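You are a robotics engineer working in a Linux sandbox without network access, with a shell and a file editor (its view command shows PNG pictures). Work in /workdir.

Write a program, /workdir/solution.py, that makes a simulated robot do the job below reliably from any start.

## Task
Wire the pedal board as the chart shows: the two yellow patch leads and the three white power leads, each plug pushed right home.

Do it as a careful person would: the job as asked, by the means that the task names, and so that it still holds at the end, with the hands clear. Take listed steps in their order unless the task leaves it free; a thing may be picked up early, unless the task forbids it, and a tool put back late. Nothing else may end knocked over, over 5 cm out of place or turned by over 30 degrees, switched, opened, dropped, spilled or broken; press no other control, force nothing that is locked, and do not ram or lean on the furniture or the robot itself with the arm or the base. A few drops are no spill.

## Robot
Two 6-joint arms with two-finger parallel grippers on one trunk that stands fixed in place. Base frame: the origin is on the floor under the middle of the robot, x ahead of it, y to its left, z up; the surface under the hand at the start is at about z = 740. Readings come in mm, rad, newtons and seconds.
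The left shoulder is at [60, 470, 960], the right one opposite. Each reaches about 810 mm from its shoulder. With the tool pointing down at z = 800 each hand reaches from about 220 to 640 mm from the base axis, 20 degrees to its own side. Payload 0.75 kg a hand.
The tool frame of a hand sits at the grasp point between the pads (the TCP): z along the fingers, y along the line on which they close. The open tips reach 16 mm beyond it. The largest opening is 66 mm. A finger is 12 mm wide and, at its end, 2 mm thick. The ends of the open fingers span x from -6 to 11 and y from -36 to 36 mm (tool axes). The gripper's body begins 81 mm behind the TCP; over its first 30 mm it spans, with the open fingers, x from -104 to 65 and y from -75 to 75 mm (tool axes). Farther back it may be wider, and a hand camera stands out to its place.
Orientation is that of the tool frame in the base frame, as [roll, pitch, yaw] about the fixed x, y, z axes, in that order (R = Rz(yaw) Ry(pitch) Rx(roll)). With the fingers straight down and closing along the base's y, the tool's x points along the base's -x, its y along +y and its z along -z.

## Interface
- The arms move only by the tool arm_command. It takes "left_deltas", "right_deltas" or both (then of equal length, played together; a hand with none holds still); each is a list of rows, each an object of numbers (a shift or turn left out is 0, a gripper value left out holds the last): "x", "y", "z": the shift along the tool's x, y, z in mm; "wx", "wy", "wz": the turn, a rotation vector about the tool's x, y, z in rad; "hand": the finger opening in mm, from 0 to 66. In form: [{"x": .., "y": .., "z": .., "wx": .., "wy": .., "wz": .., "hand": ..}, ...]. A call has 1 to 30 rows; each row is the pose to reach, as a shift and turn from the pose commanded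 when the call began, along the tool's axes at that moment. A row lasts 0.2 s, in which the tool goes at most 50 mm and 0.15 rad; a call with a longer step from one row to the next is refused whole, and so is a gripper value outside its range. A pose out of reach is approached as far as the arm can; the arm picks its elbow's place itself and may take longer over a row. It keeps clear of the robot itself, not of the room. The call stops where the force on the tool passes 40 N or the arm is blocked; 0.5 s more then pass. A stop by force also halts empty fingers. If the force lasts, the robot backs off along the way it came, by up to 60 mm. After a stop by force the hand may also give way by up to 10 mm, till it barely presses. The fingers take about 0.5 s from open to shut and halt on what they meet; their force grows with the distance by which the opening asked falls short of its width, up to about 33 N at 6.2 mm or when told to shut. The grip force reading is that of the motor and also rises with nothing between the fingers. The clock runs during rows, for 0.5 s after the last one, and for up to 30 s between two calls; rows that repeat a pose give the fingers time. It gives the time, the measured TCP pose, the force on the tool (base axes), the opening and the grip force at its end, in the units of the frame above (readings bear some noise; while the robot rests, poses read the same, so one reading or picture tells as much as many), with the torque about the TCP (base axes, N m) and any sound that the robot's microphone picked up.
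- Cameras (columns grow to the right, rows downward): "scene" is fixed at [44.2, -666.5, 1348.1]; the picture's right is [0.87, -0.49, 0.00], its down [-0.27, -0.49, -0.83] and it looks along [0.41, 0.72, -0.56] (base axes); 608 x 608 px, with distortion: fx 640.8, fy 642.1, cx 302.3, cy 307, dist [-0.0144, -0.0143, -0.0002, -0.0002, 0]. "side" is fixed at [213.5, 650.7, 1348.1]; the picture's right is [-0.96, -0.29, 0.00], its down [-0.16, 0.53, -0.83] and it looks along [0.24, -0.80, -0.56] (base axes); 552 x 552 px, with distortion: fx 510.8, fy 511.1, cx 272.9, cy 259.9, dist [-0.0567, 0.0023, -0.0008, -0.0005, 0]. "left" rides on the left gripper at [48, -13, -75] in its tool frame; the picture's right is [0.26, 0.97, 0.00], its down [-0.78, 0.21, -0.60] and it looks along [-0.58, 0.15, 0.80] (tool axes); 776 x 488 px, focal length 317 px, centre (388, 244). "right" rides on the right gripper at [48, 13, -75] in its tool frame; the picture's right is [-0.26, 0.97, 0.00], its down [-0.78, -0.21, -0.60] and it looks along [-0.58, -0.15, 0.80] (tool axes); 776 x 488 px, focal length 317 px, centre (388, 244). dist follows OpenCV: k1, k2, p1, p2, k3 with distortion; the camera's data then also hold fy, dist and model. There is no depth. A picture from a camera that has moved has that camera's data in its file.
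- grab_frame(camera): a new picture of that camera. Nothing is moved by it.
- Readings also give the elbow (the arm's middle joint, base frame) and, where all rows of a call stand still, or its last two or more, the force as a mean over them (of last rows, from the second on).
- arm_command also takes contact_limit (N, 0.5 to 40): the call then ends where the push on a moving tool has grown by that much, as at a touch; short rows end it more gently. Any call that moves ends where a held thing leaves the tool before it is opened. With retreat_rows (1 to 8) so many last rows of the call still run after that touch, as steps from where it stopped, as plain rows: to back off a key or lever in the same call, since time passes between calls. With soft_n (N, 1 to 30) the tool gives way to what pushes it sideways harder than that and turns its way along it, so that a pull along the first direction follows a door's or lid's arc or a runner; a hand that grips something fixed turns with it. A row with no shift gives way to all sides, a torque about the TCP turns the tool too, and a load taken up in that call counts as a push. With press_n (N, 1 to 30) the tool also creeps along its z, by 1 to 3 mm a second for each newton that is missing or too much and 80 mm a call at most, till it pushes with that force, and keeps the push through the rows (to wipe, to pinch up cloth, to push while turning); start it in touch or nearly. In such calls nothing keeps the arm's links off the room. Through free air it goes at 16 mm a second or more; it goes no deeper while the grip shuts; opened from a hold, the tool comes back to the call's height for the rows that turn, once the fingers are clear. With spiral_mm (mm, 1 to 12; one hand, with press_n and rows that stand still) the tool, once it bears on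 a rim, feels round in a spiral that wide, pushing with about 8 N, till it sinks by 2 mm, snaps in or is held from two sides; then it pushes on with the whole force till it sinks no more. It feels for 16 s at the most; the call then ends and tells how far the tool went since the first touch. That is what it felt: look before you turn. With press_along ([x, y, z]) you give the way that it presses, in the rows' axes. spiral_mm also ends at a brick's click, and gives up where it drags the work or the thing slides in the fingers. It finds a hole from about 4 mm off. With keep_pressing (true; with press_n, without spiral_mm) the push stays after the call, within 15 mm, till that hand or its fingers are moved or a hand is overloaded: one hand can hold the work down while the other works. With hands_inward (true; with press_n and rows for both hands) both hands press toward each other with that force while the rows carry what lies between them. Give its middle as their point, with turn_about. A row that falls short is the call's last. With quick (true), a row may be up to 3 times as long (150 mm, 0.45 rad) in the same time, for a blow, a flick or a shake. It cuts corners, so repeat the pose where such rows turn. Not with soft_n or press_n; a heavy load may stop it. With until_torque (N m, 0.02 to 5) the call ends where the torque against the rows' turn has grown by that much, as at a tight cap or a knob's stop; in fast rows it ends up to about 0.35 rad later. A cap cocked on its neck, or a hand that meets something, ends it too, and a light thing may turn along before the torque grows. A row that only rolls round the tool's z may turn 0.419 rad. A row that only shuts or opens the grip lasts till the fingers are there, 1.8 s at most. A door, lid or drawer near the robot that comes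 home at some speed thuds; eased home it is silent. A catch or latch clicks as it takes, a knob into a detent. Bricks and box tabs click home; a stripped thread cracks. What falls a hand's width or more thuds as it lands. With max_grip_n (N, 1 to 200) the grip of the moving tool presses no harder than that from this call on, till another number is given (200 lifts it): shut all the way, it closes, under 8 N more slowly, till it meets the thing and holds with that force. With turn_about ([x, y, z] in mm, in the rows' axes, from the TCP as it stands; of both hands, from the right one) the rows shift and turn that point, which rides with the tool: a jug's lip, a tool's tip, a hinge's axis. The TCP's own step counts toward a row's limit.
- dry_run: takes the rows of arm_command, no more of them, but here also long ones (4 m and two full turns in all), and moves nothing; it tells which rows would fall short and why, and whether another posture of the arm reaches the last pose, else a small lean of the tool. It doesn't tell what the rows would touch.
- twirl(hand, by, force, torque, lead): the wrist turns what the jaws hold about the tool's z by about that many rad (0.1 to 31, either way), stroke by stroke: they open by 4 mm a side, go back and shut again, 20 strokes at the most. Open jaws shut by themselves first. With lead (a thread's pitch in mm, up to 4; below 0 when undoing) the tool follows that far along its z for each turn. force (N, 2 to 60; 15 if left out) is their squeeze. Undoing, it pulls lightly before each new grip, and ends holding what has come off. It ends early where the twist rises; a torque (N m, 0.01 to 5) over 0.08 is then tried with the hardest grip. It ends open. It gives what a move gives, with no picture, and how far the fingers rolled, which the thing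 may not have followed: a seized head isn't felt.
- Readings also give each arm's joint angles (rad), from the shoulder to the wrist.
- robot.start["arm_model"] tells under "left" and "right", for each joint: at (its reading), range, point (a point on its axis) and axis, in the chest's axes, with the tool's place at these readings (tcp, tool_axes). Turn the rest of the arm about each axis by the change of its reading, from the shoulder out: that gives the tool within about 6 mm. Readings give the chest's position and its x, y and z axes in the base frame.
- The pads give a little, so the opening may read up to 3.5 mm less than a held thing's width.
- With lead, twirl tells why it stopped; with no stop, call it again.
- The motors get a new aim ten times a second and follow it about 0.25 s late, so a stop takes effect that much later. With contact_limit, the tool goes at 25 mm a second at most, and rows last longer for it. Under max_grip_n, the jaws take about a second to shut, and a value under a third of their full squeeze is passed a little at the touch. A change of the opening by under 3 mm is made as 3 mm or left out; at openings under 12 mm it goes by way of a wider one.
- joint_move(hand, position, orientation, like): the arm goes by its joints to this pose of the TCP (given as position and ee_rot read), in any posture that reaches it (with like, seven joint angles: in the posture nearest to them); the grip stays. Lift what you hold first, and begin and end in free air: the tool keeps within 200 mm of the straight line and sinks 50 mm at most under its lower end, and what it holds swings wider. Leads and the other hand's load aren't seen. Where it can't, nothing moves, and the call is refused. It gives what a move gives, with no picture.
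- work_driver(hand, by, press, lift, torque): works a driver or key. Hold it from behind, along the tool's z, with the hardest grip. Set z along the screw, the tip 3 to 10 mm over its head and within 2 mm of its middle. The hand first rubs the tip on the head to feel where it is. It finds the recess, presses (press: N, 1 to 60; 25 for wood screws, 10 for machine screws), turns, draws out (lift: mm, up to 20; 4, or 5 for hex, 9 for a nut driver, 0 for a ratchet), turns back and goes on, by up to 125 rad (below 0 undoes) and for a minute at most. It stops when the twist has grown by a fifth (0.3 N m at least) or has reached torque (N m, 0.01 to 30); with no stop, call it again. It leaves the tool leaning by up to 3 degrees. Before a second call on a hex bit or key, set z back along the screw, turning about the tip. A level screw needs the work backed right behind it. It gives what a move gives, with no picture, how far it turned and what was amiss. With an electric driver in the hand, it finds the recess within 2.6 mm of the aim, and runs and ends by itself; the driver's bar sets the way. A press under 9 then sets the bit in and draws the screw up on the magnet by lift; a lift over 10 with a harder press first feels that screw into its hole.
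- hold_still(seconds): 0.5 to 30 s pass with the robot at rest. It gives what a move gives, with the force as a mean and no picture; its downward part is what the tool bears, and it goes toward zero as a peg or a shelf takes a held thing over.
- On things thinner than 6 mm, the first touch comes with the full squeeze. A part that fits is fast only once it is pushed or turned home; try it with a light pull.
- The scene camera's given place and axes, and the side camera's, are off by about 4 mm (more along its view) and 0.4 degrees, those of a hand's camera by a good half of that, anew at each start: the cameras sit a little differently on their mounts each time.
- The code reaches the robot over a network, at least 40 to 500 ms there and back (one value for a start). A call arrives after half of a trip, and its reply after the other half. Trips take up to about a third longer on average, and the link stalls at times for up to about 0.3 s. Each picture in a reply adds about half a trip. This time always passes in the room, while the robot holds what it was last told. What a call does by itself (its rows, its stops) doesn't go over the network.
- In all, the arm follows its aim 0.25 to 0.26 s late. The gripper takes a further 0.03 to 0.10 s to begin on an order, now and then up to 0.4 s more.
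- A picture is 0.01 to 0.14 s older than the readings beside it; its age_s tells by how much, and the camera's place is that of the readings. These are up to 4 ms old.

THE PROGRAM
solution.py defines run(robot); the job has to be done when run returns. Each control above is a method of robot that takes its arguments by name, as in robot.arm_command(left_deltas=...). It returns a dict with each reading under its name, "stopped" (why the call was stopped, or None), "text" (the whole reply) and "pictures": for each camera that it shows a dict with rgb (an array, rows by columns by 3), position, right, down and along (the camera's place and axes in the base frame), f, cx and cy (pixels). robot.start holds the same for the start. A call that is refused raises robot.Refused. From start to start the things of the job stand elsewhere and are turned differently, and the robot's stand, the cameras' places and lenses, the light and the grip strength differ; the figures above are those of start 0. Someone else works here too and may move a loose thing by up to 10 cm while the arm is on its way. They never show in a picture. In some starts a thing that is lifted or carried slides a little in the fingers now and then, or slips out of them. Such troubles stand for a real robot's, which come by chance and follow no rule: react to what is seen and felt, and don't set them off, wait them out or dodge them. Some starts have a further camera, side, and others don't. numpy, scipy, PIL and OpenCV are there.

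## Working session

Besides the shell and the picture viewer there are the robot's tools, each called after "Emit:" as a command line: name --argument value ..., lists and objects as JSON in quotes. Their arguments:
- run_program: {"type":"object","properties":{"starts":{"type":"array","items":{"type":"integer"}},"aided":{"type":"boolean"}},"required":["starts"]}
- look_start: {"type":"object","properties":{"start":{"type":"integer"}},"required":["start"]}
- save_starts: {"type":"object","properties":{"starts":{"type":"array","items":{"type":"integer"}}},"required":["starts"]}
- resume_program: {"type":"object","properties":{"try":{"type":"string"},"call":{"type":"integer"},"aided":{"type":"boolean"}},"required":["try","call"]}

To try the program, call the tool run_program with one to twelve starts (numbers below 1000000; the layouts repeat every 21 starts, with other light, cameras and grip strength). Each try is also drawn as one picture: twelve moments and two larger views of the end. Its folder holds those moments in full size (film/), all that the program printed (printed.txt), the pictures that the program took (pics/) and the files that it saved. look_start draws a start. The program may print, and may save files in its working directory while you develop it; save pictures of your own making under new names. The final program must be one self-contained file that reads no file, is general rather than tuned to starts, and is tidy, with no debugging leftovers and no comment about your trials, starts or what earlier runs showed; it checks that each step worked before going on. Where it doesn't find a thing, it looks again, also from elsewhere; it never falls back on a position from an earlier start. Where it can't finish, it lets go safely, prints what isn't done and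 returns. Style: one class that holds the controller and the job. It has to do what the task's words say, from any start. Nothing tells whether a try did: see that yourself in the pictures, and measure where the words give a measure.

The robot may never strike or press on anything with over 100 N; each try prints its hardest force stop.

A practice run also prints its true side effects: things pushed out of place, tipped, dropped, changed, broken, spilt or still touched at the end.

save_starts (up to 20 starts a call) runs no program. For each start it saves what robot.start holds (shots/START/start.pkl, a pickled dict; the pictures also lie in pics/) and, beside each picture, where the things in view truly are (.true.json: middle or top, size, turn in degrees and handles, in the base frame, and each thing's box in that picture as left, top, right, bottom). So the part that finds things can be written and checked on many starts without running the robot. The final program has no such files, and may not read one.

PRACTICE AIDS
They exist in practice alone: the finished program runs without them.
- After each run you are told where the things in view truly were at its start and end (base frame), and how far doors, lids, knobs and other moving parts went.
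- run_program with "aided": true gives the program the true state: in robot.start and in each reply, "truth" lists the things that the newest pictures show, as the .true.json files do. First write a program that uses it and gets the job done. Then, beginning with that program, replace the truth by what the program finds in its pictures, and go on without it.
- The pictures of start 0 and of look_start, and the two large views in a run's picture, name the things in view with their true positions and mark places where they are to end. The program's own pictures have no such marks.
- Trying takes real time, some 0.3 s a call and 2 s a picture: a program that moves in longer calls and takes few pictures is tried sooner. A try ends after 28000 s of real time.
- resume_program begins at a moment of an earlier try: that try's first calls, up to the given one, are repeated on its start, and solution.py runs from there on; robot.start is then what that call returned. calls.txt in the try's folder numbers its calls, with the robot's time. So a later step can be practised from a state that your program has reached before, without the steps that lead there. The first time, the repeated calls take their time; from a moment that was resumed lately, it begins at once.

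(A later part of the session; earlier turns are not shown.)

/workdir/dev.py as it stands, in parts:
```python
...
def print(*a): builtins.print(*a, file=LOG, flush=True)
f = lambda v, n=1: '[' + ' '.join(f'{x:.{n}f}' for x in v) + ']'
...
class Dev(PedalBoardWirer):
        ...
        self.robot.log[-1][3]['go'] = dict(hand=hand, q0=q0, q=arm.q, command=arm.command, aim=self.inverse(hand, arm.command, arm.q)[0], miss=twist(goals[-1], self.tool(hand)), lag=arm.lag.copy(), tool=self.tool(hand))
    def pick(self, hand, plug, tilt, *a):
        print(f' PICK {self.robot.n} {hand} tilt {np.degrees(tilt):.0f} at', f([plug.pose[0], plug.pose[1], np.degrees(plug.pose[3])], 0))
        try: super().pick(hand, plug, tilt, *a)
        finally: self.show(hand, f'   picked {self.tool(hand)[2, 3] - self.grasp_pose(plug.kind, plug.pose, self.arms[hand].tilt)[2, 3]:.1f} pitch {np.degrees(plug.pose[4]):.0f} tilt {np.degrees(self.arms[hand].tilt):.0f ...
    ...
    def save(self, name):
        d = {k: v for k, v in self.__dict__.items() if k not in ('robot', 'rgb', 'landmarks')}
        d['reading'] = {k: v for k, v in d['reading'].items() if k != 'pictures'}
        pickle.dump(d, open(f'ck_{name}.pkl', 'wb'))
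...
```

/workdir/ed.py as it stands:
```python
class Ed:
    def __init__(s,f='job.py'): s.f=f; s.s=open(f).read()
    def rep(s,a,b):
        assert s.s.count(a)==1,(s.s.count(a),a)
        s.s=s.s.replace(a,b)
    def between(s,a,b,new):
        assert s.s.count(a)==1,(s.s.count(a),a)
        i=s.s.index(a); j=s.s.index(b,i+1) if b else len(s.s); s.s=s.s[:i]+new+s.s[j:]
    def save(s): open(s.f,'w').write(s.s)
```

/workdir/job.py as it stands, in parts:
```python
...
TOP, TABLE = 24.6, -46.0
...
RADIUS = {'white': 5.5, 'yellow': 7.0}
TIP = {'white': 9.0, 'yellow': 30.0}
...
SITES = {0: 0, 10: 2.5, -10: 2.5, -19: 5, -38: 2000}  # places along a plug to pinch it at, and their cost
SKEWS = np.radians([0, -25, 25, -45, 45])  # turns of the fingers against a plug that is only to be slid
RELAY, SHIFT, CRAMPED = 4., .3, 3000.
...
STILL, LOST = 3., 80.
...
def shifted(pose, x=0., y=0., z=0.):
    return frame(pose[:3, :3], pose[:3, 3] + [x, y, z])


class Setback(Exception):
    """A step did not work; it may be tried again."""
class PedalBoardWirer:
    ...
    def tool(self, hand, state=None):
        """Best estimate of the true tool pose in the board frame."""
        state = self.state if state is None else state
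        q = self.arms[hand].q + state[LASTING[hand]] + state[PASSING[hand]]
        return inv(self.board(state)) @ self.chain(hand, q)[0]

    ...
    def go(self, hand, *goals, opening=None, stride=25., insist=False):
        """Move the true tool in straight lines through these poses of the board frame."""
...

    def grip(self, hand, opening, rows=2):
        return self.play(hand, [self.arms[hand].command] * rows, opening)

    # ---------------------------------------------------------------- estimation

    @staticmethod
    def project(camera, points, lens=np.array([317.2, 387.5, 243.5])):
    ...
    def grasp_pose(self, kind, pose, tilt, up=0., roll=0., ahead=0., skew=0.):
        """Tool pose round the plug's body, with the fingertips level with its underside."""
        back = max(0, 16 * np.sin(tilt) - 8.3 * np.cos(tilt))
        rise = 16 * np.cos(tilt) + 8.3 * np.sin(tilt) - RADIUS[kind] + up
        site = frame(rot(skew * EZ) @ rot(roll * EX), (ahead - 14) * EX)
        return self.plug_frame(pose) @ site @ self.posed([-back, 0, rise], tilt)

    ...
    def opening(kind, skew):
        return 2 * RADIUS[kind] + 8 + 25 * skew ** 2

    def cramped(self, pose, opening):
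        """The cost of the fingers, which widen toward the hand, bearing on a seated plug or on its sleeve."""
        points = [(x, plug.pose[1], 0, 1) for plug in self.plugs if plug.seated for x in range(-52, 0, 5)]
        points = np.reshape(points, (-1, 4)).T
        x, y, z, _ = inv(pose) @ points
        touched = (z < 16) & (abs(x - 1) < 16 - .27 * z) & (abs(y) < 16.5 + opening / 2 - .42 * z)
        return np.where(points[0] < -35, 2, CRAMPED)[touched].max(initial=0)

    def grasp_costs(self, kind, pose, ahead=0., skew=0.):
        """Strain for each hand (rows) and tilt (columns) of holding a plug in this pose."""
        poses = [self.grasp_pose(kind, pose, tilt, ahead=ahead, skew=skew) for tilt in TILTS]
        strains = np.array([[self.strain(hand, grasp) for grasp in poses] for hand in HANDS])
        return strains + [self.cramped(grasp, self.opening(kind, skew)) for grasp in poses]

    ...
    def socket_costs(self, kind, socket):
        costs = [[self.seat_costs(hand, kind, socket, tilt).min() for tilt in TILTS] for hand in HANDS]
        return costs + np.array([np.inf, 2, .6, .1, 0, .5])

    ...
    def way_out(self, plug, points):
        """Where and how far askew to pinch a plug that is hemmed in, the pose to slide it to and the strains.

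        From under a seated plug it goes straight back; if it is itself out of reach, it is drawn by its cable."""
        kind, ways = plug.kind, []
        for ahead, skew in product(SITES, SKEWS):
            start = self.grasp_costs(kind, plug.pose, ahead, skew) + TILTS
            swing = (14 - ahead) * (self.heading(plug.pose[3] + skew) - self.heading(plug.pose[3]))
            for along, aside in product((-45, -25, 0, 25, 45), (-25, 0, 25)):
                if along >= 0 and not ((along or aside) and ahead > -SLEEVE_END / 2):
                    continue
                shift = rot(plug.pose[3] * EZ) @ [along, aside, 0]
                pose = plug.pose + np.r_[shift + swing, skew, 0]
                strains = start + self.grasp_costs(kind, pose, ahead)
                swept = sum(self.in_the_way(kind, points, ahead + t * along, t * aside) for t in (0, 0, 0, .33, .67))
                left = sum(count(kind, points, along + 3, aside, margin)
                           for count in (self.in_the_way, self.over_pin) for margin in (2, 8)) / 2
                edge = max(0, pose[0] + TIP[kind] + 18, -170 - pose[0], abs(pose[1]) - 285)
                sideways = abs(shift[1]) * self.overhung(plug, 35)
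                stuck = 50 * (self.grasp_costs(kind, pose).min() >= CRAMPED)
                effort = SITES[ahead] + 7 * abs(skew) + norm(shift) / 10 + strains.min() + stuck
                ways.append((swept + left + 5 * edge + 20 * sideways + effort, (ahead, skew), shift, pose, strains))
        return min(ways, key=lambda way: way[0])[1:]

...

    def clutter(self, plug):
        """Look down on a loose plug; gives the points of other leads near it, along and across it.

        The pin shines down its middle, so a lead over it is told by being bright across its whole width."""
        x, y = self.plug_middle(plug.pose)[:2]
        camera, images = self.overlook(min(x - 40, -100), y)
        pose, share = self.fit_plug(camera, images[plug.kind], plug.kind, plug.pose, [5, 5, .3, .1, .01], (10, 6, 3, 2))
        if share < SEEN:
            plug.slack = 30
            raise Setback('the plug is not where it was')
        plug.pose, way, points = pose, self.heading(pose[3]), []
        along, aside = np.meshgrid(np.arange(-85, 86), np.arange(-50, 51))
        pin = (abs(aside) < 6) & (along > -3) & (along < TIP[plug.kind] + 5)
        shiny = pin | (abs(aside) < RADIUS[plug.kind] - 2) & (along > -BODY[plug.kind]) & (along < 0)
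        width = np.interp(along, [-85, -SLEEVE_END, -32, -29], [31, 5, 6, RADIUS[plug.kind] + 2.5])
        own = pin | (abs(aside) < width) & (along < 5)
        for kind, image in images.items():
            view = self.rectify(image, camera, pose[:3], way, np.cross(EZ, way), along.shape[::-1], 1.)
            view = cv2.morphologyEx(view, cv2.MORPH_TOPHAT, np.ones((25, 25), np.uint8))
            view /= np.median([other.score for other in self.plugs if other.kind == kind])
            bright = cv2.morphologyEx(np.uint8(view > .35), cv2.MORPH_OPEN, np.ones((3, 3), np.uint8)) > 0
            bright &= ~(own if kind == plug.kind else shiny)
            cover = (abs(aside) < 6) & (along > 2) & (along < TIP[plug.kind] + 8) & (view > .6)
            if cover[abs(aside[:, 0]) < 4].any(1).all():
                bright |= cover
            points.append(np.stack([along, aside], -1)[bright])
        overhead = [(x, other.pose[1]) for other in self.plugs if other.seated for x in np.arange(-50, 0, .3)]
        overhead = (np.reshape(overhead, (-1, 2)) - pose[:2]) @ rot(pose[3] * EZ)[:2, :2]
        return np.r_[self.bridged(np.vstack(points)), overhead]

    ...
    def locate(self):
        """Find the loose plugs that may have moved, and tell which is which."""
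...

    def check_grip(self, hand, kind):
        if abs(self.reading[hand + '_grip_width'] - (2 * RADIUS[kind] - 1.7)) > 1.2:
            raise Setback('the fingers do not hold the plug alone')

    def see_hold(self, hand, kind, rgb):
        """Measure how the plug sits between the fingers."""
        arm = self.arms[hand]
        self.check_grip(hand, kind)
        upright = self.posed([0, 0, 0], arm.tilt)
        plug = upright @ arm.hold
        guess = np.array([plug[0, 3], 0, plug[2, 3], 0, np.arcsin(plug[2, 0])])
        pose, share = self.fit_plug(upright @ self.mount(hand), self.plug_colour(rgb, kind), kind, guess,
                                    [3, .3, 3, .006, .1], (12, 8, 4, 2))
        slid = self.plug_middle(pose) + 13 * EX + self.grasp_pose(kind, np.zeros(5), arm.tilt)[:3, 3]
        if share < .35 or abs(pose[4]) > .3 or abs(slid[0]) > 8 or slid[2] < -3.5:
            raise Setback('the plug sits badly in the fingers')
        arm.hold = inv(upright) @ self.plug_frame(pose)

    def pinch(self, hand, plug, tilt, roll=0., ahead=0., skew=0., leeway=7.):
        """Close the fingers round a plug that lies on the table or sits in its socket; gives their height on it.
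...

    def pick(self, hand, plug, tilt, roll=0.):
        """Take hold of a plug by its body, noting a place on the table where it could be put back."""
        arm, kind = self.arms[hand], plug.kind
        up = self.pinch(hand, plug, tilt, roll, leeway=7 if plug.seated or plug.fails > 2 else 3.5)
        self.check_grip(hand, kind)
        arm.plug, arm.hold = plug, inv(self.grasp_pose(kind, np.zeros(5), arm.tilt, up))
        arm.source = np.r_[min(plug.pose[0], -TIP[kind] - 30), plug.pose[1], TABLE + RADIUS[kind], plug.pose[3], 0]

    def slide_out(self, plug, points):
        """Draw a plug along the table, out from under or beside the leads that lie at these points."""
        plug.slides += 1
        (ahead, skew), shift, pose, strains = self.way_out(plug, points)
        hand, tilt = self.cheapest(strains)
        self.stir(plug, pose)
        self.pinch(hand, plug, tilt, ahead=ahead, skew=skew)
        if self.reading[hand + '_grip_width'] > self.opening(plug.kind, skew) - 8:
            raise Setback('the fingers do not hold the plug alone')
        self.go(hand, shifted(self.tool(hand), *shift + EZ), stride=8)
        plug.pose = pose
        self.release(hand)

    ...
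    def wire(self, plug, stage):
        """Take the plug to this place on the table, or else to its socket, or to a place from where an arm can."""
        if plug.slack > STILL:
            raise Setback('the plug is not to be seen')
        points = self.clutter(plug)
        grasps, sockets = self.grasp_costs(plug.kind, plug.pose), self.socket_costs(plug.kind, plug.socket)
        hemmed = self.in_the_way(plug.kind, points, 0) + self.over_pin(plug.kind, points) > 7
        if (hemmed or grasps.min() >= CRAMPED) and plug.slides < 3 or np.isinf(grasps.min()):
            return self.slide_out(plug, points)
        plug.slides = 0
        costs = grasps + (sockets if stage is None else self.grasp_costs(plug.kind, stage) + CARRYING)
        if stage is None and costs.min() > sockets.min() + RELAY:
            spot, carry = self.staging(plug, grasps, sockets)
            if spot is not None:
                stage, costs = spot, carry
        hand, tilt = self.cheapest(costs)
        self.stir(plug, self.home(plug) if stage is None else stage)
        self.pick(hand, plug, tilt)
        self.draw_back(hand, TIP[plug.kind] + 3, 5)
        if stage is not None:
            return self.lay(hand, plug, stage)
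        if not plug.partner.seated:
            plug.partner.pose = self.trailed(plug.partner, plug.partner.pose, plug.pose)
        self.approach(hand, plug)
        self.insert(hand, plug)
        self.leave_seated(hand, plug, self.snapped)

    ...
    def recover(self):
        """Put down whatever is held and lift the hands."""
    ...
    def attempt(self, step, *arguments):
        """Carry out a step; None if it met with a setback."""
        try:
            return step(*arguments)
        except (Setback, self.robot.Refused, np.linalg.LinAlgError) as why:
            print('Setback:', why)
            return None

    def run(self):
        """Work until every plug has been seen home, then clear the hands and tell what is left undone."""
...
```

```bash
cd /workdir && cat > e15b.py <<'EOF'
from ed import Ed
e = Ed('job.py')
e.rep("""# turns of the fingers against a plug that is only to be slid""", """# turns of the fingers against a plug that is awkward to get at""")
e.rep("""np.where(points[0] < -35, 2, CRAMPED)""", """np.where(points[0] < -35, 3.5, CRAMPED)""")
e.rep("""        return strains + [self.cramped(grasp, self.opening(kind, skew)) for grasp in poses]""",
      """        return strains + [self.cramped(grasp, self.opening(kind, skew)) + 7 * abs(skew) for grasp in poses]""")
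e.rep("""SITES[ahead] + 7 * abs(skew) + norm""", """SITES[ahead] + norm""")
e.between("    def check_grip(", "    def see_hold(", '''    def check_grip(self, hand, kind, spare=0.):
        if not -1.2 < self.reading[hand + '_grip_width'] - (2 * RADIUS[kind] - 1.7) < 1.2 + spare:
            raise Setback('the fingers do not hold the plug alone')

''')
e.between("    def pick(", "    def slide_out(", '''    def pick(self, hand, plug, tilt, roll=0., skew=0.):
        """Take hold of a plug by its body, noting a place on the table where it could be put back."""
        arm, kind, (x, y, _, yaw, _) = self.arms[hand], plug.kind, plug.pose
        up = self.pinch(hand, plug, tilt, roll, 0., skew, 7 if plug.seated or plug.fails > 2 else 3.5)
        self.check_grip(hand, kind, 15 * abs(skew))
        arm.plug, arm.hold = plug, inv(self.grasp_pose(kind, np.zeros(5), arm.tilt, up))
        arm.source = np.array([min(x, -TIP[kind] - 30), y, TABLE + RADIUS[kind], yaw + skew, 0])
        if skew:
            self.go(hand, shifted(self.tool(hand), min(0, -50 - x), 0, 3), stride=12)
            self.check_grip(hand, kind)

''')
e.rep("""        grasps, sockets = self.grasp_costs(plug.kind, plug.pose), self.socket_costs(plug.kind, plug.socket)
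        hemmed""", """        skew = min(SKEWS, key=lambda skew: self.grasp_costs(plug.kind, plug.pose, skew=skew).min())
        grasps, sockets = self.grasp_costs(plug.kind, plug.pose, skew=skew), self.socket_costs(plug.kind, plug.socket)
        hemmed""")
e.rep("""costs.min() > sockets.min() + RELAY:""", """costs.min() > sockets.min() + grasps.min() * (grasps.min() > 3) + RELAY:""")
e.rep("""        self.pick(hand, plug, tilt)
""", """        self.pick(hand, plug, tilt, skew=skew)
""")
e.save()
d = Ed('dev.py')
d.rep("""    def pick(self, hand, plug, tilt, *a):
        print(f' PICK {self.robot.n} {hand} tilt {np.degrees(tilt):.0f} at',""", """    def pick(self, hand, plug, tilt, *a, **k):
        print(f' PICK {self.robot.n} {hand} tilt {np.degrees(tilt):.0f}' + (f' SKEW {np.degrees(k["skew"]):.0f}' if k.get('skew') else '') + ' at',""")
d.rep("""try: super().pick(hand, plug, tilt, *a)""", """try: super().pick(hand, plug, tilt, *a, **k)""")
d.rep("""    def clutter(self, plug):""", """    def grip(self, hand, opening, rows=2):
        r = self.reading; g = self.robot.log[-1][3].get('go') if self.robot.log else None
        ok = super().grip(hand, opening, rows)
        if opening == 0 and g: print('   shut', self.robot.n, 'miss', f(g['miss'][:3]), 'F', f(r[hand + '_contact_force'], 0), 'w', r[hand + '_grip_width'], '->', self.reading[hand + '_grip_width'], f(self.reading[hand + '_contact_force'], 0))
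        return ok
    def clutter(self, plug):""")
d.save()
EOF
python3 e15b.py; cat exp4.py; sed -n '/    def wire/,/    def reseat/p' job.py
```

```text
class Hook(Dev):
    armed = True; now = False
    def over_pin(self, *a, **k): return 0 if self.now else super().over_pin(*a, **k)
    def draw_back(self, hand, way, up=0.): return super().draw_back(hand, 0 if self.now and up else way, up)
    def wire(self, plug, stage):
        self.now = self.armed and plug.socket == 'CHORUS IN' and stage is None
        if self.now: self.armed = False; print('! FORCED HOOK')
        try: return super().wire(plug, stage)
        finally: self.now = False
def experiment(robot):
    Hook(robot).run()
    def wire(self, plug, stage):
        """Take the plug to this place on the table, or else to its socket, or to a place from where an arm can."""
        if plug.slack > STILL:
            raise Setback('the plug is not to be seen')
        points = self.clutter(plug)
        skew = min(SKEWS, key=lambda skew: self.grasp_costs(plug.kind, plug.pose, skew=skew).min())
        grasps, sockets = self.grasp_costs(plug.kind, plug.pose, skew=skew), self.socket_costs(plug.kind, plug.socket)
        hemmed = self.in_the_way(plug.kind, points, 0) + self.over_pin(plug.kind, points) > 7
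        if (hemmed or grasps.min() >= CRAMPED) and plug.slides < 3 or np.isinf(grasps.min()):
            return self.slide_out(plug, points)
        plug.slides = 0
        costs = grasps + (sockets if stage is None else self.grasp_costs(plug.kind, stage) + CARRYING)
        if stage is None and costs.min() > sockets.min() + grasps.min() * (grasps.min() > 3) + RELAY:
            spot, carry = self.staging(plug, grasps, sockets)
            if spot is not None:
                stage, costs = spot, carry
        hand, tilt = self.cheapest(costs)
        self.stir(plug, self.home(plug) if stage is None else stage)
        self.pick(hand, plug, tilt, skew=skew)
        self.draw_back(hand, TIP[plug.kind] + 3, 5)
        if stage is not None:
            return self.lay(hand, plug, stage)
        if not plug.partner.seated:
            plug.partner.pose = self.trailed(plug.partner, plug.partner.pose, plug.pose)
        self.approach(hand, plug)
        self.insert(hand, plug)
        self.leave_seated(hand, plug, self.snapped)

    def reseat(self, plug):
```

```bash
cd /workdir && python3 - <<'EOF'
from ed import Ed
e = Ed('job.py')
e.rep("""sockets.min() + grasps.min() * (grasps.min() > 3) + RELAY:""", """grasps.min() + sockets.min() + RELAY:""")
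e.save()
EOF
cat > exp5.py <<'EOF'
class Foot(Dev):
    def find_leads(self):
        super().find_leads()
        rng = np.random.default_rng(int(abs(self.state[0]) * 1e6) % 100000)
        whites = [p for p in self.plugs if p.kind == 'white']; used = []
        for i in range(0, 6, 2):
            plug = whites[i + rng.integers(2)]
            self.locate()
            spots = []
            for _ in range(60):
                s = rng.choice([155, -25, -105, -155]); y = s + rng.choice([-1, 1]) * rng.uniform(15, 50)
                yaw = np.radians(rng.uniform(0, 55)) * np.sign(y - s) * (1 if rng.random() < .8 else -.5)
                pose = np.array([-9 * np.cos(yaw) - rng.uniform(3, 12), y, TABLE + 5.5, yaw, 0])
                costs = self.grasp_costs('white', plug.pose) + self.grasp_costs('white', pose)
                if costs.min() < 3 and all(abs(y - u) > 60 for u in used) and norm(pose[:2] - plug.partner.pose[:2]) < 220:
                    spots.append((abs(y - plug.pose[1]) + 100 * rng.random() + 60 * abs(yaw - (y - plug.partner.pose[1]) / 200), pose))
            if spots and plug.slack <= STILL:
                pose = min(spots, key=lambda s: s[0])[1]; used.append(pose[1]); print('! PROVOKE', plug.socket, f([pose[0], pose[1], np.degrees(pose[3])], 0))
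                self.attempt(self.wire, plug, pose); self.recover()
        for p in whites: p.turns = 2
        self.locate(); print('! PROVOKED', self.robot.n)
def experiment(robot):
    Foot(robot).run()
EOF
cat job.py dev.py exp5.py > solution.py; python3 -c "import ast;ast.parse(open('solution.py').read())"; awk 'length>120' job.py
```

```text
(no output)
```

Emit:
run_program --starts '[588,589,590,591,592,593,594,595,596,597,598,600]' --aided true

```text
start 588: the program ran to its end; ended at 644 s after 399 calls; force stops 0; side effects: none; picture: runs/039_start588/film.png
truly, at the start (base frame, mm): yellow patch lead middle [341.0, 82.0, 743.0]; yellow patch plug middle [450.0, 112.0, 747.0], turned 93.0 degrees; yellow patch plug middle [453.0, 64.0, 747.0], turned 93.0 degrees; yellow patch lead middle [357.0, -93.0, 743.0]; yellow patch plug middle [469.0, -107.0, 747.0], turned 70.0 degrees; yellow patch plug middle [453.0, -152.0, 747.0], turned 70.0 degrees; white power lead middle [346.0, 177.0, 742.0]; white power plug middle [456.0, 205.0, 745.0], turned 92.0 degrees; white power plug middle [457.0, 157.0, 745.0], turned 92.0 degrees; white power lead middle [342.0, 14.0, 742.0]; white power plug middle [455.0, 22.0, 745.0], turned 82.0 degrees; white power plug middle [448.0, -25.0, 745.0], turned 82.0 degrees; white power lead middle [311.0, -277.0, 742.0]; white power plug middle [418.0, -241.0, 745.0], turned 96.0 degrees; white power plug middle [423.0, -289.0, 745.0], turned 96.0 degrees; pedal board middle [581.0, -33.0, 782.0], turned -90.0 degrees
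truly, at the end (base frame, mm): yellow patch lead middle [425.0, 24.0, 768.0]; yellow patch plug middle [524.0, 121.0, 786.0], turned 90.0 degrees; yellow patch plug middle [524.0, -59.0, 786.0], turned 90.0 degrees; yellow patch lead middle [416.0, -165.0, 765.0]; yellow patch plug middle [524.0, -139.0, 786.0], turned 90.0 degrees; yellow patch plug middle [524.0, -189.0, 786.0], turned 90.0 degrees; white power lead middle [407.0, 114.0, 765.0]; white power plug middle [514.0, 161.0, 786.0], turned 90.0 degrees; white power plug middle [514.0, 71.0, 786.0], turned 90.0 degrees; white power lead middle [416.0, -25.0, 763.0]; white power plug middle [514.0, -9.0, 786.0], turned 90.0 degrees; white power plug middle [514.0, -98.0, 786.0], turned 89.0 degrees; white power lead middle [429.0, -97.0, 767.0]; white power plug middle [514.0, 31.0, 786.0], turned 91.0 degrees; white power plug middle [514.0, -228.0, 786.0], turned 89.0 degrees; red-tipped pole piece middle [380.0, 355.0, 754.0], turned -90.0 degrees
truly, parts that move: brown flat box left front ear turns from 90 (shut) to 0 (open) degrees: -0 at the start, -0 to -0 on the way, -0 at the end

start 589: the program ran to its end; ended at 891 s after 466 calls; force stops 43, the hardest at 40 N; side effects: pb lead2 a is still touched; pb lead2 b is still touched; pb lead2 is still touched; picture: runs/039_start589/film.png
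truly, at the start (base frame, mm): yellow patch lead middle [315.0, 102.0, 743.0]; yellow patch plug middle [426.0, 83.0, 747.0], turned 68.0 degrees; yellow patch plug middle [408.0, 38.0, 747.0], turned 68.0 degrees; yellow patch lead middle [301.0, -116.0, 743.0]; yellow patch plug middle [412.0, -98.0, 747.0], turned 87.0 degrees; yellow patch plug middle [409.0, -146.0, 747.0], turned 87.0 degrees; white power lead middle [271.0, 186.0, 742.0]; white power plug middle [384.0, 184.0, 745.0], turned 77.0 degrees; white power plug middle [373.0, 138.0, 745.0], turned 77.0 degrees; white power lead middle [315.0, -39.0, 742.0]; white power plug middle [425.0, -11.0, 745.0], turned 92.0 degrees; white power plug middle [426.0, -59.0, 745.0], turned 92.0 degrees; white power lead middle [313.0, -239.0, 742.0]; white power plug middle [426.0, -237.0, 745.0], turned 79.0 degrees; white power plug middle [416.0, -284.0, 745.0], turned 79.0 degrees; pedal board middle [559.0, -19.0, 782.0], turned -85.0 degrees
truly, at the end (base frame, mm): yellow patch lead middle [300.0, 41.0, 786.0]; yellow patch plug middle [416.0, 106.0, 801.0], turned 84.0 degrees; yellow patch plug middle [375.0, -69.0, 802.0], turned 79.0 degrees; yellow patch lead middle [244.0, -144.0, 825.0]; yellow patch plug middle [357.0, -146.0, 802.0], turned 77.0 degrees; yellow patch plug middle [342.0, -195.0, 804.0], turned 76.0 degrees; white power lead middle [305.0, 131.0, 779.0]; white power plug middle [416.0, 148.0, 803.0], turned 76.0 degrees; white power plug middle [395.0, 60.0, 803.0], turned 75.0 degrees; white power lead middle [265.0, -39.0, 778.0]; white power plug middle [377.0, -18.0, 803.0], turned 78.0 degrees; white power plug middle [356.0, -105.0, 803.0], turned 77.0 degrees;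 white power lead middle [312.0, -215.0, 743.0]; white power plug middle [382.0, -291.0, 746.0], turned 24.0 degrees; white power plug middle [368.0, -317.0, 746.0], turned 35.0 degrees; pedal board middle [437.0, -58.0, 790.0], turned -103.0 degrees
truly, parts that move: brown flat box left front ear turns from 90 (shut) to 0 (open) degrees: -0 at the start, -0 to -0 on the way, -0 at the end

start 590: the program ran to its end; ended at 1145 s after 612 calls; force stops 0; side effects: none; picture: runs/039_start590/film.png
truly, at the start (base frame, mm): yellow patch lead middle [308.0, 115.0, 743.0]; yellow patch plug middle [420.0, 131.0, 747.0], turned 86.0 degrees; yellow patch plug middle [416.0, 83.0, 747.0], turned 86.0 degrees; yellow patch lead middle [255.0, -135.0, 743.0]; yellow patch plug middle [366.0, -111.0, 747.0], turned 90.0 degrees; yellow patch plug middle [366.0, -159.0, 747.0], turned 90.0 degrees; white power lead middle [330.0, 210.0, 742.0]; white power plug middle [438.0, 241.0, 745.0], turned 94.0 degrees; white power plug middle [442.0, 194.0, 745.0], turned 94.0 degrees; white power lead middle [315.0, -15.0, 742.0]; white power plug middle [426.0, 7.0, 745.0], turned 89.0 degrees; white power plug middle [425.0, -41.0, 745.0], turned 89.0 degrees; white power lead middle [295.0, -274.0, 742.0]; white power plug middle [406.0, -254.0, 745.0], turned 88.0 degrees; white power plug middle [405.0, -302.0, 745.0], turned 88.0 degrees; blue-tipped pole piece middle [366.0, 355.0, 754.0], turned -90.0 degrees
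truly, at the end (base frame, mm): yellow patch lead middle [422.0, 62.0, 759.0]; yellow patch plug middle [503.0, 159.0, 786.0], turned 94.0 degrees; yellow patch plug middle [515.0, -21.0, 786.0], turned 94.0 degrees; yellow patch lead middle [447.0, -77.0, 772.0]; yellow patch plug middle [520.0, -101.0, 786.0], turned 94.0 degrees; yellow patch plug middle [523.0, -150.0, 786.0], turned 93.0 degrees; white power lead middle [396.0, 153.0, 773.0]; white power plug middle [490.0, 198.0, 786.0], turned -86.0 degrees; white power plug middle [496.0, 108.0, 786.0], turned 94.0 degrees; white power lead middle [399.0, -6.0, 763.0]; white power plug middle [501.0, 28.0, 786.0], turned 94.0 degrees; white power plug middle [507.0, -61.0, 786.0], turned 93.0 degrees; white power lead middle [437.0, -69.0, 779.0]; white power plug middle [498.0, 67.0, 786.0], turned 98.0 degrees; white power plug middle [516.0, -191.0, 786.0], turned 94.0 degrees; red-tipped pole piece middle [330.0, 355.0, 754.0], turned -90.0 degrees
truly, parts that move: brown flat box left front ear turns from 90 (shut) to 0 (open) degrees: -0 at the start, -0 to -0 on the way, -0 at the end

start 591: the program ran to its end; ended at 854 s after 478 calls; force stops 0; side effects: none; picture: runs/039_start591/film.png
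truly, at the start (base frame, mm): yellow patch lead middle [317.0, 66.0, 743.0]; yellow patch plug middle [413.0, 125.0, 747.0], turned 109.0 degrees; yellow patch plug middle [429.0, 80.0, 747.0], turned 109.0 degrees; yellow patch lead middle [273.0, -86.0, 745.0]; yellow patch plug middle [382.0, -119.0, 747.0], turned 64.0 degrees; yellow patch plug middle [359.0, -159.0, 747.0], turned 60.0 degrees; white power lead middle [322.0, 153.0, 742.0]; white power plug middle [414.0, 219.0, 745.0], turned 113.0 degrees; white power plug middle [433.0, 175.0, 745.0], turned 113.0 degrees; white power lead middle [270.0, -38.0, 742.0]; white power plug middle [380.0, -11.0, 745.0], turned 91.0 degrees; white power plug middle [381.0, -59.0, 745.0], turned 91.0 degrees; white power lead middle [263.0, -279.0, 742.0]; white power plug middle [360.0, -222.0, 745.0], turned 108.0 degrees; white power plug middle [376.0, -267.0, 745.0], turned 108.0 degrees; pedal board middle [555.0, -32.0, 782.0], turned -91.0 degrees
truly, at the end (base frame, mm): yellow patch lead middle [399.0, 35.0, 768.0]; yellow patch plug middle [499.0, 123.0, 786.0], turned 90.0 degrees; yellow patch plug middle [498.0, -56.0, 786.0], turned 89.0 degrees; yellow patch lead middle [389.0, -163.0, 766.0]; yellow patch plug middle [497.0, -137.0, 786.0], turned 89.0 degrees; yellow patch plug middle [497.0, -187.0, 786.0], turned 90.0 degrees; white power lead middle [382.0, 116.0, 764.0]; white power plug middle [489.0, 163.0, 786.0], turned 90.0 degrees; white power plug middle [488.0, 74.0, 786.0], turned 90.0 degrees; white power lead middle [381.0, -54.0, 761.0]; white power plug middle [488.0, -7.0, 786.0], turned 90.0 degrees; white power plug middle [487.0, -96.0, 786.0], turned 90.0 degrees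; white power lead middle [401.0, -96.0, 770.0]; white power plug middle [488.0, 34.0, 786.0], turned 89.0 degrees; white power plug middle [486.0, -226.0, 786.0], turned 89.0 degrees; red-tipped pole piece middle [330.0, 355.0, 754.0], turned -90.0 degrees
truly, parts that move: brown flat box left front ear turns from 90 (shut) to 0 (open) degrees: -0 at the start, -0 to -0 on the way, -0 at the end

start 592: the program ran to its end; ended at 1270 s after 647 calls; force stops 0; side effects: none; picture: runs/039_start592/film.png
truly, at the start (base frame, mm): yellow patch lead middle [261.0, 246.0, 743.0]; yellow patch plug middle [371.0, 269.0, 747.0], turned 89.0 degrees; yellow patch plug middle [371.0, 221.0, 747.0], turned 89.0 degrees; yellow patch lead middle [266.0, -27.0, 743.0]; yellow patch plug middle [349.0, 50.0, 747.0], turned 121.0 degrees; yellow patch plug middle [373.0, 9.0, 747.0], turned 121.0 degrees; white power lead middle [287.0, 416.0, 742.0]; white power plug middle [393.0, 376.0, 745.0], turned 57.0 degrees; white power plug middle [367.0, 336.0, 745.0], turned 57.0 degrees; white power lead middle [285.0, 169.0, 742.0]; white power plug middle [398.0, 182.0, 745.0], turned 84.0 degrees; white power plug middle [393.0, 134.0, 745.0], turned 84.0 degrees; white power lead middle [325.0, -109.0, 742.0]; white power plug middle [425.0, -55.0, 745.0], turned 106.0 degrees; white power plug middle [438.0, -102.0, 745.0], turned 106.0 degrees; blue-tipped pole piece middle [366.0, 505.0, 754.0], turned -90.0 degrees
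truly, at the end (base frame, mm): yellow patch lead middle [411.0, 219.0, 770.0]; yellow patch plug middle [518.0, 300.0, 786.0], turned 84.0 degrees; yellow patch plug middle [500.0, 121.0, 786.0], turned 84.0 degrees; yellow patch lead middle [380.0, 25.0, 768.0]; yellow patch plug middle [491.0, 42.0, 786.0], turned 84.0 degrees; yellow patch plug middle [486.0, -8.0, 786.0], turned 84.0 degrees; white power lead middle [407.0, 306.0, 770.0]; white power plug middle [512.0, 341.0, 786.0], turned -96.0 degrees; white power plug middle [503.0, 252.0, 786.0], turned -96.0 degrees; white power lead middle [384.0, 137.0, 762.0]; white power plug middle [495.0, 172.0, 786.0], turned 84.0 degrees; white power plug middle [485.0, 83.0, 786.0], turned 84.0 degrees; white power lead middle [399.0, 92.0, 769.0]; white power plug middle [498.0, 212.0, 786.0], turned 85.0 degrees; white power plug middle [472.0, -47.0, 786.0], turned 84.0 degrees; white rewound pickup middle [490.0, -263.0, 749.0], turned -6.0 degrees
truly, parts that move: brown flat box left front ear turns from 90 (shut) to 0 (open) degrees: -0 at the start, -0 to -0 on the way, -0 at the end

start 593: the program ran to its end; ended at 749 s after 413 calls; force stops 0; side effects: none; picture: runs/039_start593/film.png
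truly, at the start (base frame, mm): yellow patch lead middle [301.0, 197.0, 743.0]; yellow patch plug middle [414.0, 191.0, 747.0], turned 75.0 degrees; yellow patch plug middle [402.0, 145.0, 747.0], turned 75.0 degrees; yellow patch lead middle [308.0, -9.0, 744.0]; yellow patch plug middle [421.0, -5.0, 747.0], turned 82.0 degrees; yellow patch plug middle [412.0, -52.0, 747.0], turned 79.0 degrees; white power lead middle [307.0, 331.0, 742.0]; white power plug middle [418.0, 308.0, 745.0], turned 66.0 degrees; white power plug middle [398.0, 264.0, 745.0], turned 66.0 degrees; white power lead middle [332.0, 56.0, 742.0]; white power plug middle [441.0, 86.0, 745.0], turned 93.0 degrees; white power plug middle [444.0, 38.0, 745.0], turned 93.0 degrees; white power lead middle [284.0, -168.0, 742.0]; white power plug middle [385.0, -119.0, 745.0], turned 104.0 degrees; white power plug middle [397.0, -165.0, 745.0], turned 104.0 degrees; pedal board middle [579.0, 95.0, 782.0], turned -86.0 degrees
truly, at the end (base frame, mm): yellow patch lead middle [420.0, 149.0, 768.0]; yellow patch plug middle [512.0, 246.0, 786.0], turned 94.0 degrees; yellow patch plug middle [525.0, 66.0, 786.0], turned 94.0 degrees; yellow patch lead middle [425.0, -45.0, 765.0]; yellow patch plug middle [531.0, -14.0, 786.0], turned 94.0 degrees; yellow patch plug middle [535.0, -63.0, 786.0], turned 94.0 degrees; white power lead middle [396.0, 229.0, 765.0]; white power plug middle [499.0, 285.0, 786.0], turned 94.0 degrees; white power plug middle [506.0, 195.0, 786.0], turned 94.0 degrees; white power lead middle [409.0, 61.0, 762.0]; white power plug middle [512.0, 115.0, 786.0], turned 94.0 degrees; white power plug middle [518.0, 26.0, 786.0], turned 94.0 degrees; white power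 lead middle [431.0, 19.0, 772.0]; white power plug middle [509.0, 155.0, 786.0], turned 94.0 degrees; white power plug middle [527.0, -104.0, 786.0], turned 94.0 degrees; white rewound pickup middle [490.0, -313.0, 749.0], turned -6.0 degrees
truly, parts that move: brown flat box left front ear turns from 90 (shut) to 0 (open) degrees: -0 at the start, -0 to -0 on the way, -0 at the end

start 594: the program ran to its end; ended at 1245 s after 631 calls; force stops 0; side effects: none; picture: runs/039_start594/film.png
truly, at the start (base frame, mm): yellow patch lead middle [268.0, 53.0, 743.0]; yellow patch plug middle [379.0, 73.0, 747.0], turned 88.0 degrees; yellow patch plug middle [378.0, 25.0, 747.0], turned 88.0 degrees; yellow patch lead middle [320.0, -217.0, 744.0]; yellow patch plug middle [400.0, -137.0, 747.0], turned 123.0 degrees; yellow patch plug middle [424.0, -176.0, 747.0], turned 124.0 degrees; white power lead middle [380.0, 122.0, 742.0]; white power plug middle [481.0, 85.0, 745.0], turned 68.0 degrees; white power plug middle [463.0, 41.0, 745.0], turned 68.0 degrees; white power lead middle [338.0, -24.0, 742.0]; white power plug middle [451.0, -36.0, 745.0], turned 72.0 degrees; white power plug middle [436.0, -82.0, 745.0], turned 72.0 degrees; white power lead middle [302.0, -252.0, 743.0]; white power plug middle [413.0, -242.0, 746.0], turned 84.0 degrees; white power plug middle [411.0, -279.0, 745.0], turned 87.0 degrees; pedal board middle [582.0, -55.0, 782.0], turned -91.0 degrees
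truly, at the end (base frame, mm): yellow patch lead middle [427.0, 14.0, 763.0]; yellow patch plug middle [504.0, 104.0, 786.0], turned 92.0 degrees; yellow patch plug middle [509.0, -76.0, 786.0], turned 91.0 degrees; yellow patch lead middle [404.0, -186.0, 765.0]; yellow patch plug middle [511.0, -156.0, 786.0], turned 92.0 degrees; yellow patch plug middle [513.0, -206.0, 786.0], turned 92.0 degrees; white power lead middle [402.0, 105.0, 767.0]; white power plug middle [492.0, 143.0, 786.0], turned 94.0 degrees; white power plug middle [495.0, 54.0, 786.0], turned 91.0 degrees; white power lead middle [392.0, -72.0, 763.0]; white power plug middle [497.0, -26.0, 786.0], turned 92.0 degrees; white power plug middle [500.0, -116.0, 786.0], turned 91.0 degrees; white power lead middle [418.0, -122.0, 777.0]; white power plug middle [496.0, 13.0, 786.0], turned -88.0 degrees; white power plug middle [503.0, -246.0, 786.0], turned 91.0 degrees; red-tipped pole piece middle [330.0, 355.0, 754.0], turned -90.0 degrees
truly, parts that move: brown flat box left front ear turns from 90 (shut) to 0 (open) degrees: -0 at the start, -0 to -0 on the way, -0 at the end

start 595: the program ran to its end; ended at 973 s after 478 calls; force stops 0; side effects: none; picture: runs/039_start595/film.png
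truly, at the start (base frame, mm): yellow patch lead middle [252.0, 150.0, 744.0]; yellow patch plug middle [362.0, 177.0, 747.0], turned 92.0 degrees; yellow patch plug middle [363.0, 128.0, 747.0], turned 89.0 degrees; yellow patch lead middle [307.0, -62.0, 743.0]; yellow patch plug middle [414.0, -27.0, 747.0], turned 96.0 degrees; yellow patch plug middle [419.0, -75.0, 747.0], turned 96.0 degrees; white power lead middle [344.0, 236.0, 742.0]; white power plug middle [454.0, 261.0, 745.0], turned 90.0 degrees; white power plug middle [454.0, 213.0, 745.0], turned 90.0 degrees; white power lead middle [306.0, 101.0, 742.0]; white power plug middle [417.0, 82.0, 745.0], turned 68.0 degrees; white power plug middle [399.0, 37.0, 745.0], turned 68.0 degrees; white power lead middle [324.0, -220.0, 742.0]; white power plug middle [408.0, -145.0, 745.0], turned 120.0 degrees; white power plug middle [432.0, -186.0, 745.0], turned 120.0 degrees; white rewound pickup middle [490.0, -313.0, 749.0], turned -6.0 degrees
truly, at the end (base frame, mm): yellow patch lead middle [424.0, 151.0, 770.0]; yellow patch plug middle [531.0, 233.0, 786.0], turned 86.0 degrees; yellow patch plug middle [517.0, 54.0, 786.0], turned 86.0 degrees; yellow patch lead middle [402.0, -44.0, 765.0]; yellow patch plug middle [512.0, -26.0, 786.0], turned 86.0 degrees; yellow patch plug middle [508.0, -76.0, 786.0], turned 86.0 degrees; white power lead middle [413.0, 240.0, 764.0]; white power plug middle [523.0, 274.0, 786.0], turned 86.0 degrees; white power plug middle [517.0, 184.0, 786.0], turned 86.0 degrees; white power lead middle [401.0, 64.0, 763.0]; white power plug middle [511.0, 104.0, 786.0], turned 86.0 degrees; white power plug middle [504.0, 15.0, 786.0], turned 86.0 degrees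; white power lead middle [417.0, 21.0, 773.0]; white power plug middle [514.0, 144.0, 786.0], turned 86.0 degrees; white power plug middle [495.0, -115.0, 786.0], turned 85.0 degrees; white rewound pickup middle [490.0, -313.0, 749.0], turned -6.0 degrees
truly, parts that move: brown flat box left front ear turns from 90 (shut) to 0 (open) degrees: -0 at the start, -0 to -0 on the way, -0 at the end

start 596: the program ran to its end; ended at 976 s after 506 calls; force stops 0; side effects: none; picture: runs/039_start596/film.png
truly, at the start (base frame, mm): yellow patch lead middle [257.0, 82.0, 743.0]; yellow patch plug middle [366.0, 114.0, 747.0], turned 94.0 degrees; yellow patch plug middle [369.0, 66.0, 747.0], turned 94.0 degrees; yellow patch lead middle [300.0, -98.0, 745.0]; yellow patch plug middle [414.0, -96.0, 747.0], turned 82.0 degrees; yellow patch plug middle [404.0, -142.0, 747.0], turned 77.0 degrees; white power lead middle [304.0, 236.0, 742.0]; white power plug middle [414.0, 262.0, 745.0], turned 91.0 degrees; white power plug middle [415.0, 214.0, 745.0], turned 91.0 degrees; white power lead middle [283.0, -54.0, 742.0]; white power plug middle [377.0, 9.0, 745.0], turned 112.0 degrees; white power plug middle [392.0, -33.0, 745.0], turned 110.0 degrees; white power lead middle [336.0, -287.0, 742.0]; white power plug middle [416.0, -207.0, 745.0], turned 122.0 degrees; white power plug middle [442.0, -248.0, 745.0], turned 122.0 degrees; pedal board middle [578.0, -23.0, 782.0], turned -90.0 degrees
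truly, at the end (base frame, mm): yellow patch lead middle [421.0, 39.0, 767.0]; yellow patch plug middle [520.0, 132.0, 786.0], turned 89.0 degrees; yellow patch plug middle [519.0, -48.0, 786.0], turned 89.0 degrees; yellow patch lead middle [421.0, -124.0, 776.0]; yellow patch plug middle [519.0, -128.0, 786.0], turned 90.0 degrees; yellow patch plug middle [519.0, -178.0, 786.0], turned 90.0 degrees; white power lead middle [403.0, 125.0, 764.0]; white power plug middle [510.0, 172.0, 786.0], turned 90.0 degrees; white power plug middle [510.0, 82.0, 786.0], turned 89.0 degrees; white power lead middle [403.0, -45.0, 761.0]; white power plug middle [509.0, 2.0, 786.0], turned 90.0 degrees; white power plug middle [509.0, -88.0, 786.0], turned 90.0 degrees; white power lead middle [421.0, -88.0, 788.0]; white power plug middle [510.0, 42.0, 786.0], turned 90.0 degrees; white power plug middle [508.0, -217.0, 786.0], turned 88.0 degrees; red-tipped pole piece middle [330.0, 355.0, 754.0], turned -90.0 degrees
truly, parts that move: brown flat box left front ear turns from 90 (shut) to 0 (open) degrees: -0 at the start, -0 to -0 on the way, -0 at the end

start 597: the program ran to its end; ended at 857 s after 449 calls; force stops 0; side effects: none; picture: runs/039_start597/film.png
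truly, at the start (base frame, mm): yellow patch lead middle [305.0, 224.0, 743.0]; yellow patch plug middle [418.0, 236.0, 747.0], turned 84.0 degrees; yellow patch plug middle [413.0, 188.0, 747.0], turned 84.0 degrees; yellow patch lead middle [273.0, -50.0, 744.0]; yellow patch plug middle [370.0, 9.0, 747.0], turned 112.0 degrees; yellow patch plug middle [385.0, -35.0, 747.0], turned 108.0 degrees; white power lead middle [331.0, 334.0, 742.0]; white power plug middle [435.0, 380.0, 745.0], turned 101.0 degrees; white power plug middle [444.0, 333.0, 745.0], turned 101.0 degrees; white power lead middle [328.0, 115.0, 742.0]; white power plug middle [439.0, 132.0, 745.0], turned 86.0 degrees; white power plug middle [436.0, 84.0, 745.0], turned 86.0 degrees; white power lead middle [285.0, -123.0, 742.0]; white power plug middle [394.0, -107.0, 745.0], turned 89.0 degrees; white power plug middle [396.0, -154.0, 745.0], turned 85.0 degrees; blue-tipped pole piece middle [366.0, 505.0, 754.0], turned -90.0 degrees
truly, at the end (base frame, mm): yellow patch lead middle [403.0, 233.0, 760.0]; yellow patch plug middle [502.0, 319.0, 786.0], turned 88.0 degrees; yellow patch plug middle [495.0, 140.0, 786.0], turned 87.0 degrees; yellow patch lead middle [407.0, 80.0, 784.0]; yellow patch plug middle [492.0, 60.0, 786.0], turned 88.0 degrees; yellow patch plug middle [490.0, 10.0, 786.0], turned 87.0 degrees; white power lead middle [385.0, 316.0, 765.0]; white power plug middle [494.0, 360.0, 786.0], turned 88.0 degrees; white power plug middle [490.0, 270.0, 786.0], turned 88.0 degrees; white power lead middle [380.0, 156.0, 762.0]; white power plug middle [487.0, 190.0, 786.0], turned 88.0 degrees; white power plug middle [484.0, 100.0, 786.0], turned 88.0 degrees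; white power lead middle [409.0, 102.0, 775.0]; white power plug middle [489.0, 230.0, 786.0], turned 88.0 degrees; white power plug middle [478.0, -30.0, 786.0], turned 88.0 degrees; pedal board middle [555.0, 162.0, 782.0], turned -92.0 degrees
truly, parts that move: brown flat box left front ear turns from 90 (shut) to 0 (open) degrees: -0 at the start, -0 to -0 on the way, -0 at the end

start 598: the program ran to its end; ended at 1002 s after 556 calls; force stops 0; side effects: none; picture: runs/039_start598/film.png
truly, at the start (base frame, mm): yellow patch lead middle [267.0, 162.0, 743.0]; yellow patch plug middle [351.0, 239.0, 747.0], turned 120.0 degrees; yellow patch plug middle [375.0, 198.0, 747.0], turned 120.0 degrees; yellow patch lead middle [305.0, -41.0, 743.0]; yellow patch plug middle [407.0, 7.0, 747.0], turned 105.0 degrees; yellow patch plug middle [419.0, -39.0, 747.0], turned 101.0 degrees; white power lead middle [320.0, 294.0, 742.0]; white power plug middle [428.0, 329.0, 745.0], turned 96.0 degrees; white power plug middle [432.0, 281.0, 745.0], turned 96.0 degrees; white power lead middle [283.0, 44.0, 742.0]; white power plug middle [367.0, 120.0, 745.0], turned 120.0 degrees; white power plug middle [391.0, 78.0, 745.0], turned 120.0 degrees; white power lead middle [307.0, -113.0, 742.0]; white power plug middle [416.0, -88.0, 745.0], turned 96.0 degrees; white power plug middle [419.0, -136.0, 745.0], turned 89.0 degrees; pedal board middle [560.0, 115.0, 782.0], turned -92.0 degrees
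truly, at the end (base frame, mm): yellow patch lead middle [420.0, 195.0, 763.0]; yellow patch plug middle [526.0, 276.0, 786.0], turned 85.0 degrees; yellow patch plug middle [510.0, 97.0, 786.0], turned 85.0 degrees; yellow patch lead middle [393.0, 2.0, 765.0]; yellow patch plug middle [503.0, 18.0, 786.0], turned 85.0 degrees; yellow patch plug middle [499.0, -32.0, 786.0], turned 85.0 degrees; white power lead middle [409.0, 285.0, 764.0]; white power plug middle [519.0, 317.0, 786.0], turned 85.0 degrees; white power plug middle [511.0, 228.0, 786.0], turned 85.0 degrees; white power lead middle [394.0, 108.0, 763.0]; white power plug middle [504.0, 148.0, 786.0], turned 85.0 degrees; white power plug middle [496.0, 58.0, 786.0], turned 85.0 degrees; white power lead middle [431.0, 70.0, 775.0]; white power plug middle [508.0, 188.0, 786.0], turned 85.0 degrees; white power plug middle [485.0, -71.0, 786.0], turned 86.0 degrees; white rewound pickup middle [490.0, -263.0, 749.0], turned -6.0 degrees
truly, parts that move: brown flat box left front ear turns from 90 (shut) to 0 (open) degrees: -0 at the start, -0 to -0 on the way, -0 at the end

start 600: the program ran to its end; ended at 635 s after 392 calls; force stops 47, the hardest at 40 N; side effects: pb lead1 is still touched; picture: runs/039_start600/film.png
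truly, at the start (base frame, mm): yellow patch lead middle [288.0, 64.0, 743.0]; yellow patch plug middle [390.0, 113.0, 747.0], turned 103.0 degrees; yellow patch plug middle [401.0, 67.0, 747.0], turned 103.0 degrees; yellow patch lead middle [309.0, -95.0, 746.0]; yellow patch plug middle [417.0, -128.0, 747.0], turned 60.0 degrees; yellow patch plug middle [394.0, -171.0, 747.0], turned 60.0 degrees; white power lead middle [354.0, 197.0, 742.0]; white power plug middle [440.0, 271.0, 745.0], turned 118.0 degrees; white power plug middle [462.0, 229.0, 745.0], turned 118.0 degrees; white power lead middle [305.0, -79.0, 742.0]; white power plug middle [402.0, -21.0, 745.0], turned 111.0 degrees; white power plug middle [415.0, -62.0, 745.0], turned 104.0 degrees; white power lead middle [359.0, -248.0, 742.0]; white power plug middle [471.0, -228.0, 745.0], turned 88.0 degrees; white power plug middle [469.0, -276.0, 745.0], turned 88.0 degrees; red-tipped pole piece middle [330.0, 355.0, 754.0], turned -90.0 degrees
truly, at the end (base frame, mm): yellow patch lead middle [328.0, 73.0, 813.0]; yellow patch plug middle [389.0, 158.0, 787.0], turned 103.0 degrees; yellow patch plug middle [436.0, -16.0, 786.0], turned 104.0 degrees; yellow patch lead middle [357.0, -144.0, 766.0]; yellow patch plug middle [456.0, -94.0, 786.0], turned 104.0 degrees; yellow patch plug middle [468.0, -142.0, 786.0], turned 104.0 degrees; white power lead middle [301.0, 110.0, 831.0]; white power plug middle [331.0, 134.0, 751.0], turned -44.0 degrees; white power plug middle [393.0, 107.0, 787.0], turned 102.0 degrees; white power lead middle [324.0, -82.0, 742.0]; white power plug middle [413.0, -1.0, 745.0], turned 126.0 degrees; white power plug middle [427.0, -55.0, 745.0],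 turned 126.0 degrees; white power lead middle [355.0, -235.0, 742.0]; white power plug middle [460.0, -188.0, 745.0], turned 97.0 degrees; white power plug middle [470.0, -276.0, 746.0], turned 87.0 degrees; red-tipped pole piece middle [330.0, 355.0, 754.0], turned -90.0 degrees
truly, parts that move: brown flat box left front ear turns from 90 (shut) to 0 (open) degrees: -0 at the start, -0 to -0 on the way, -0 at the end
```

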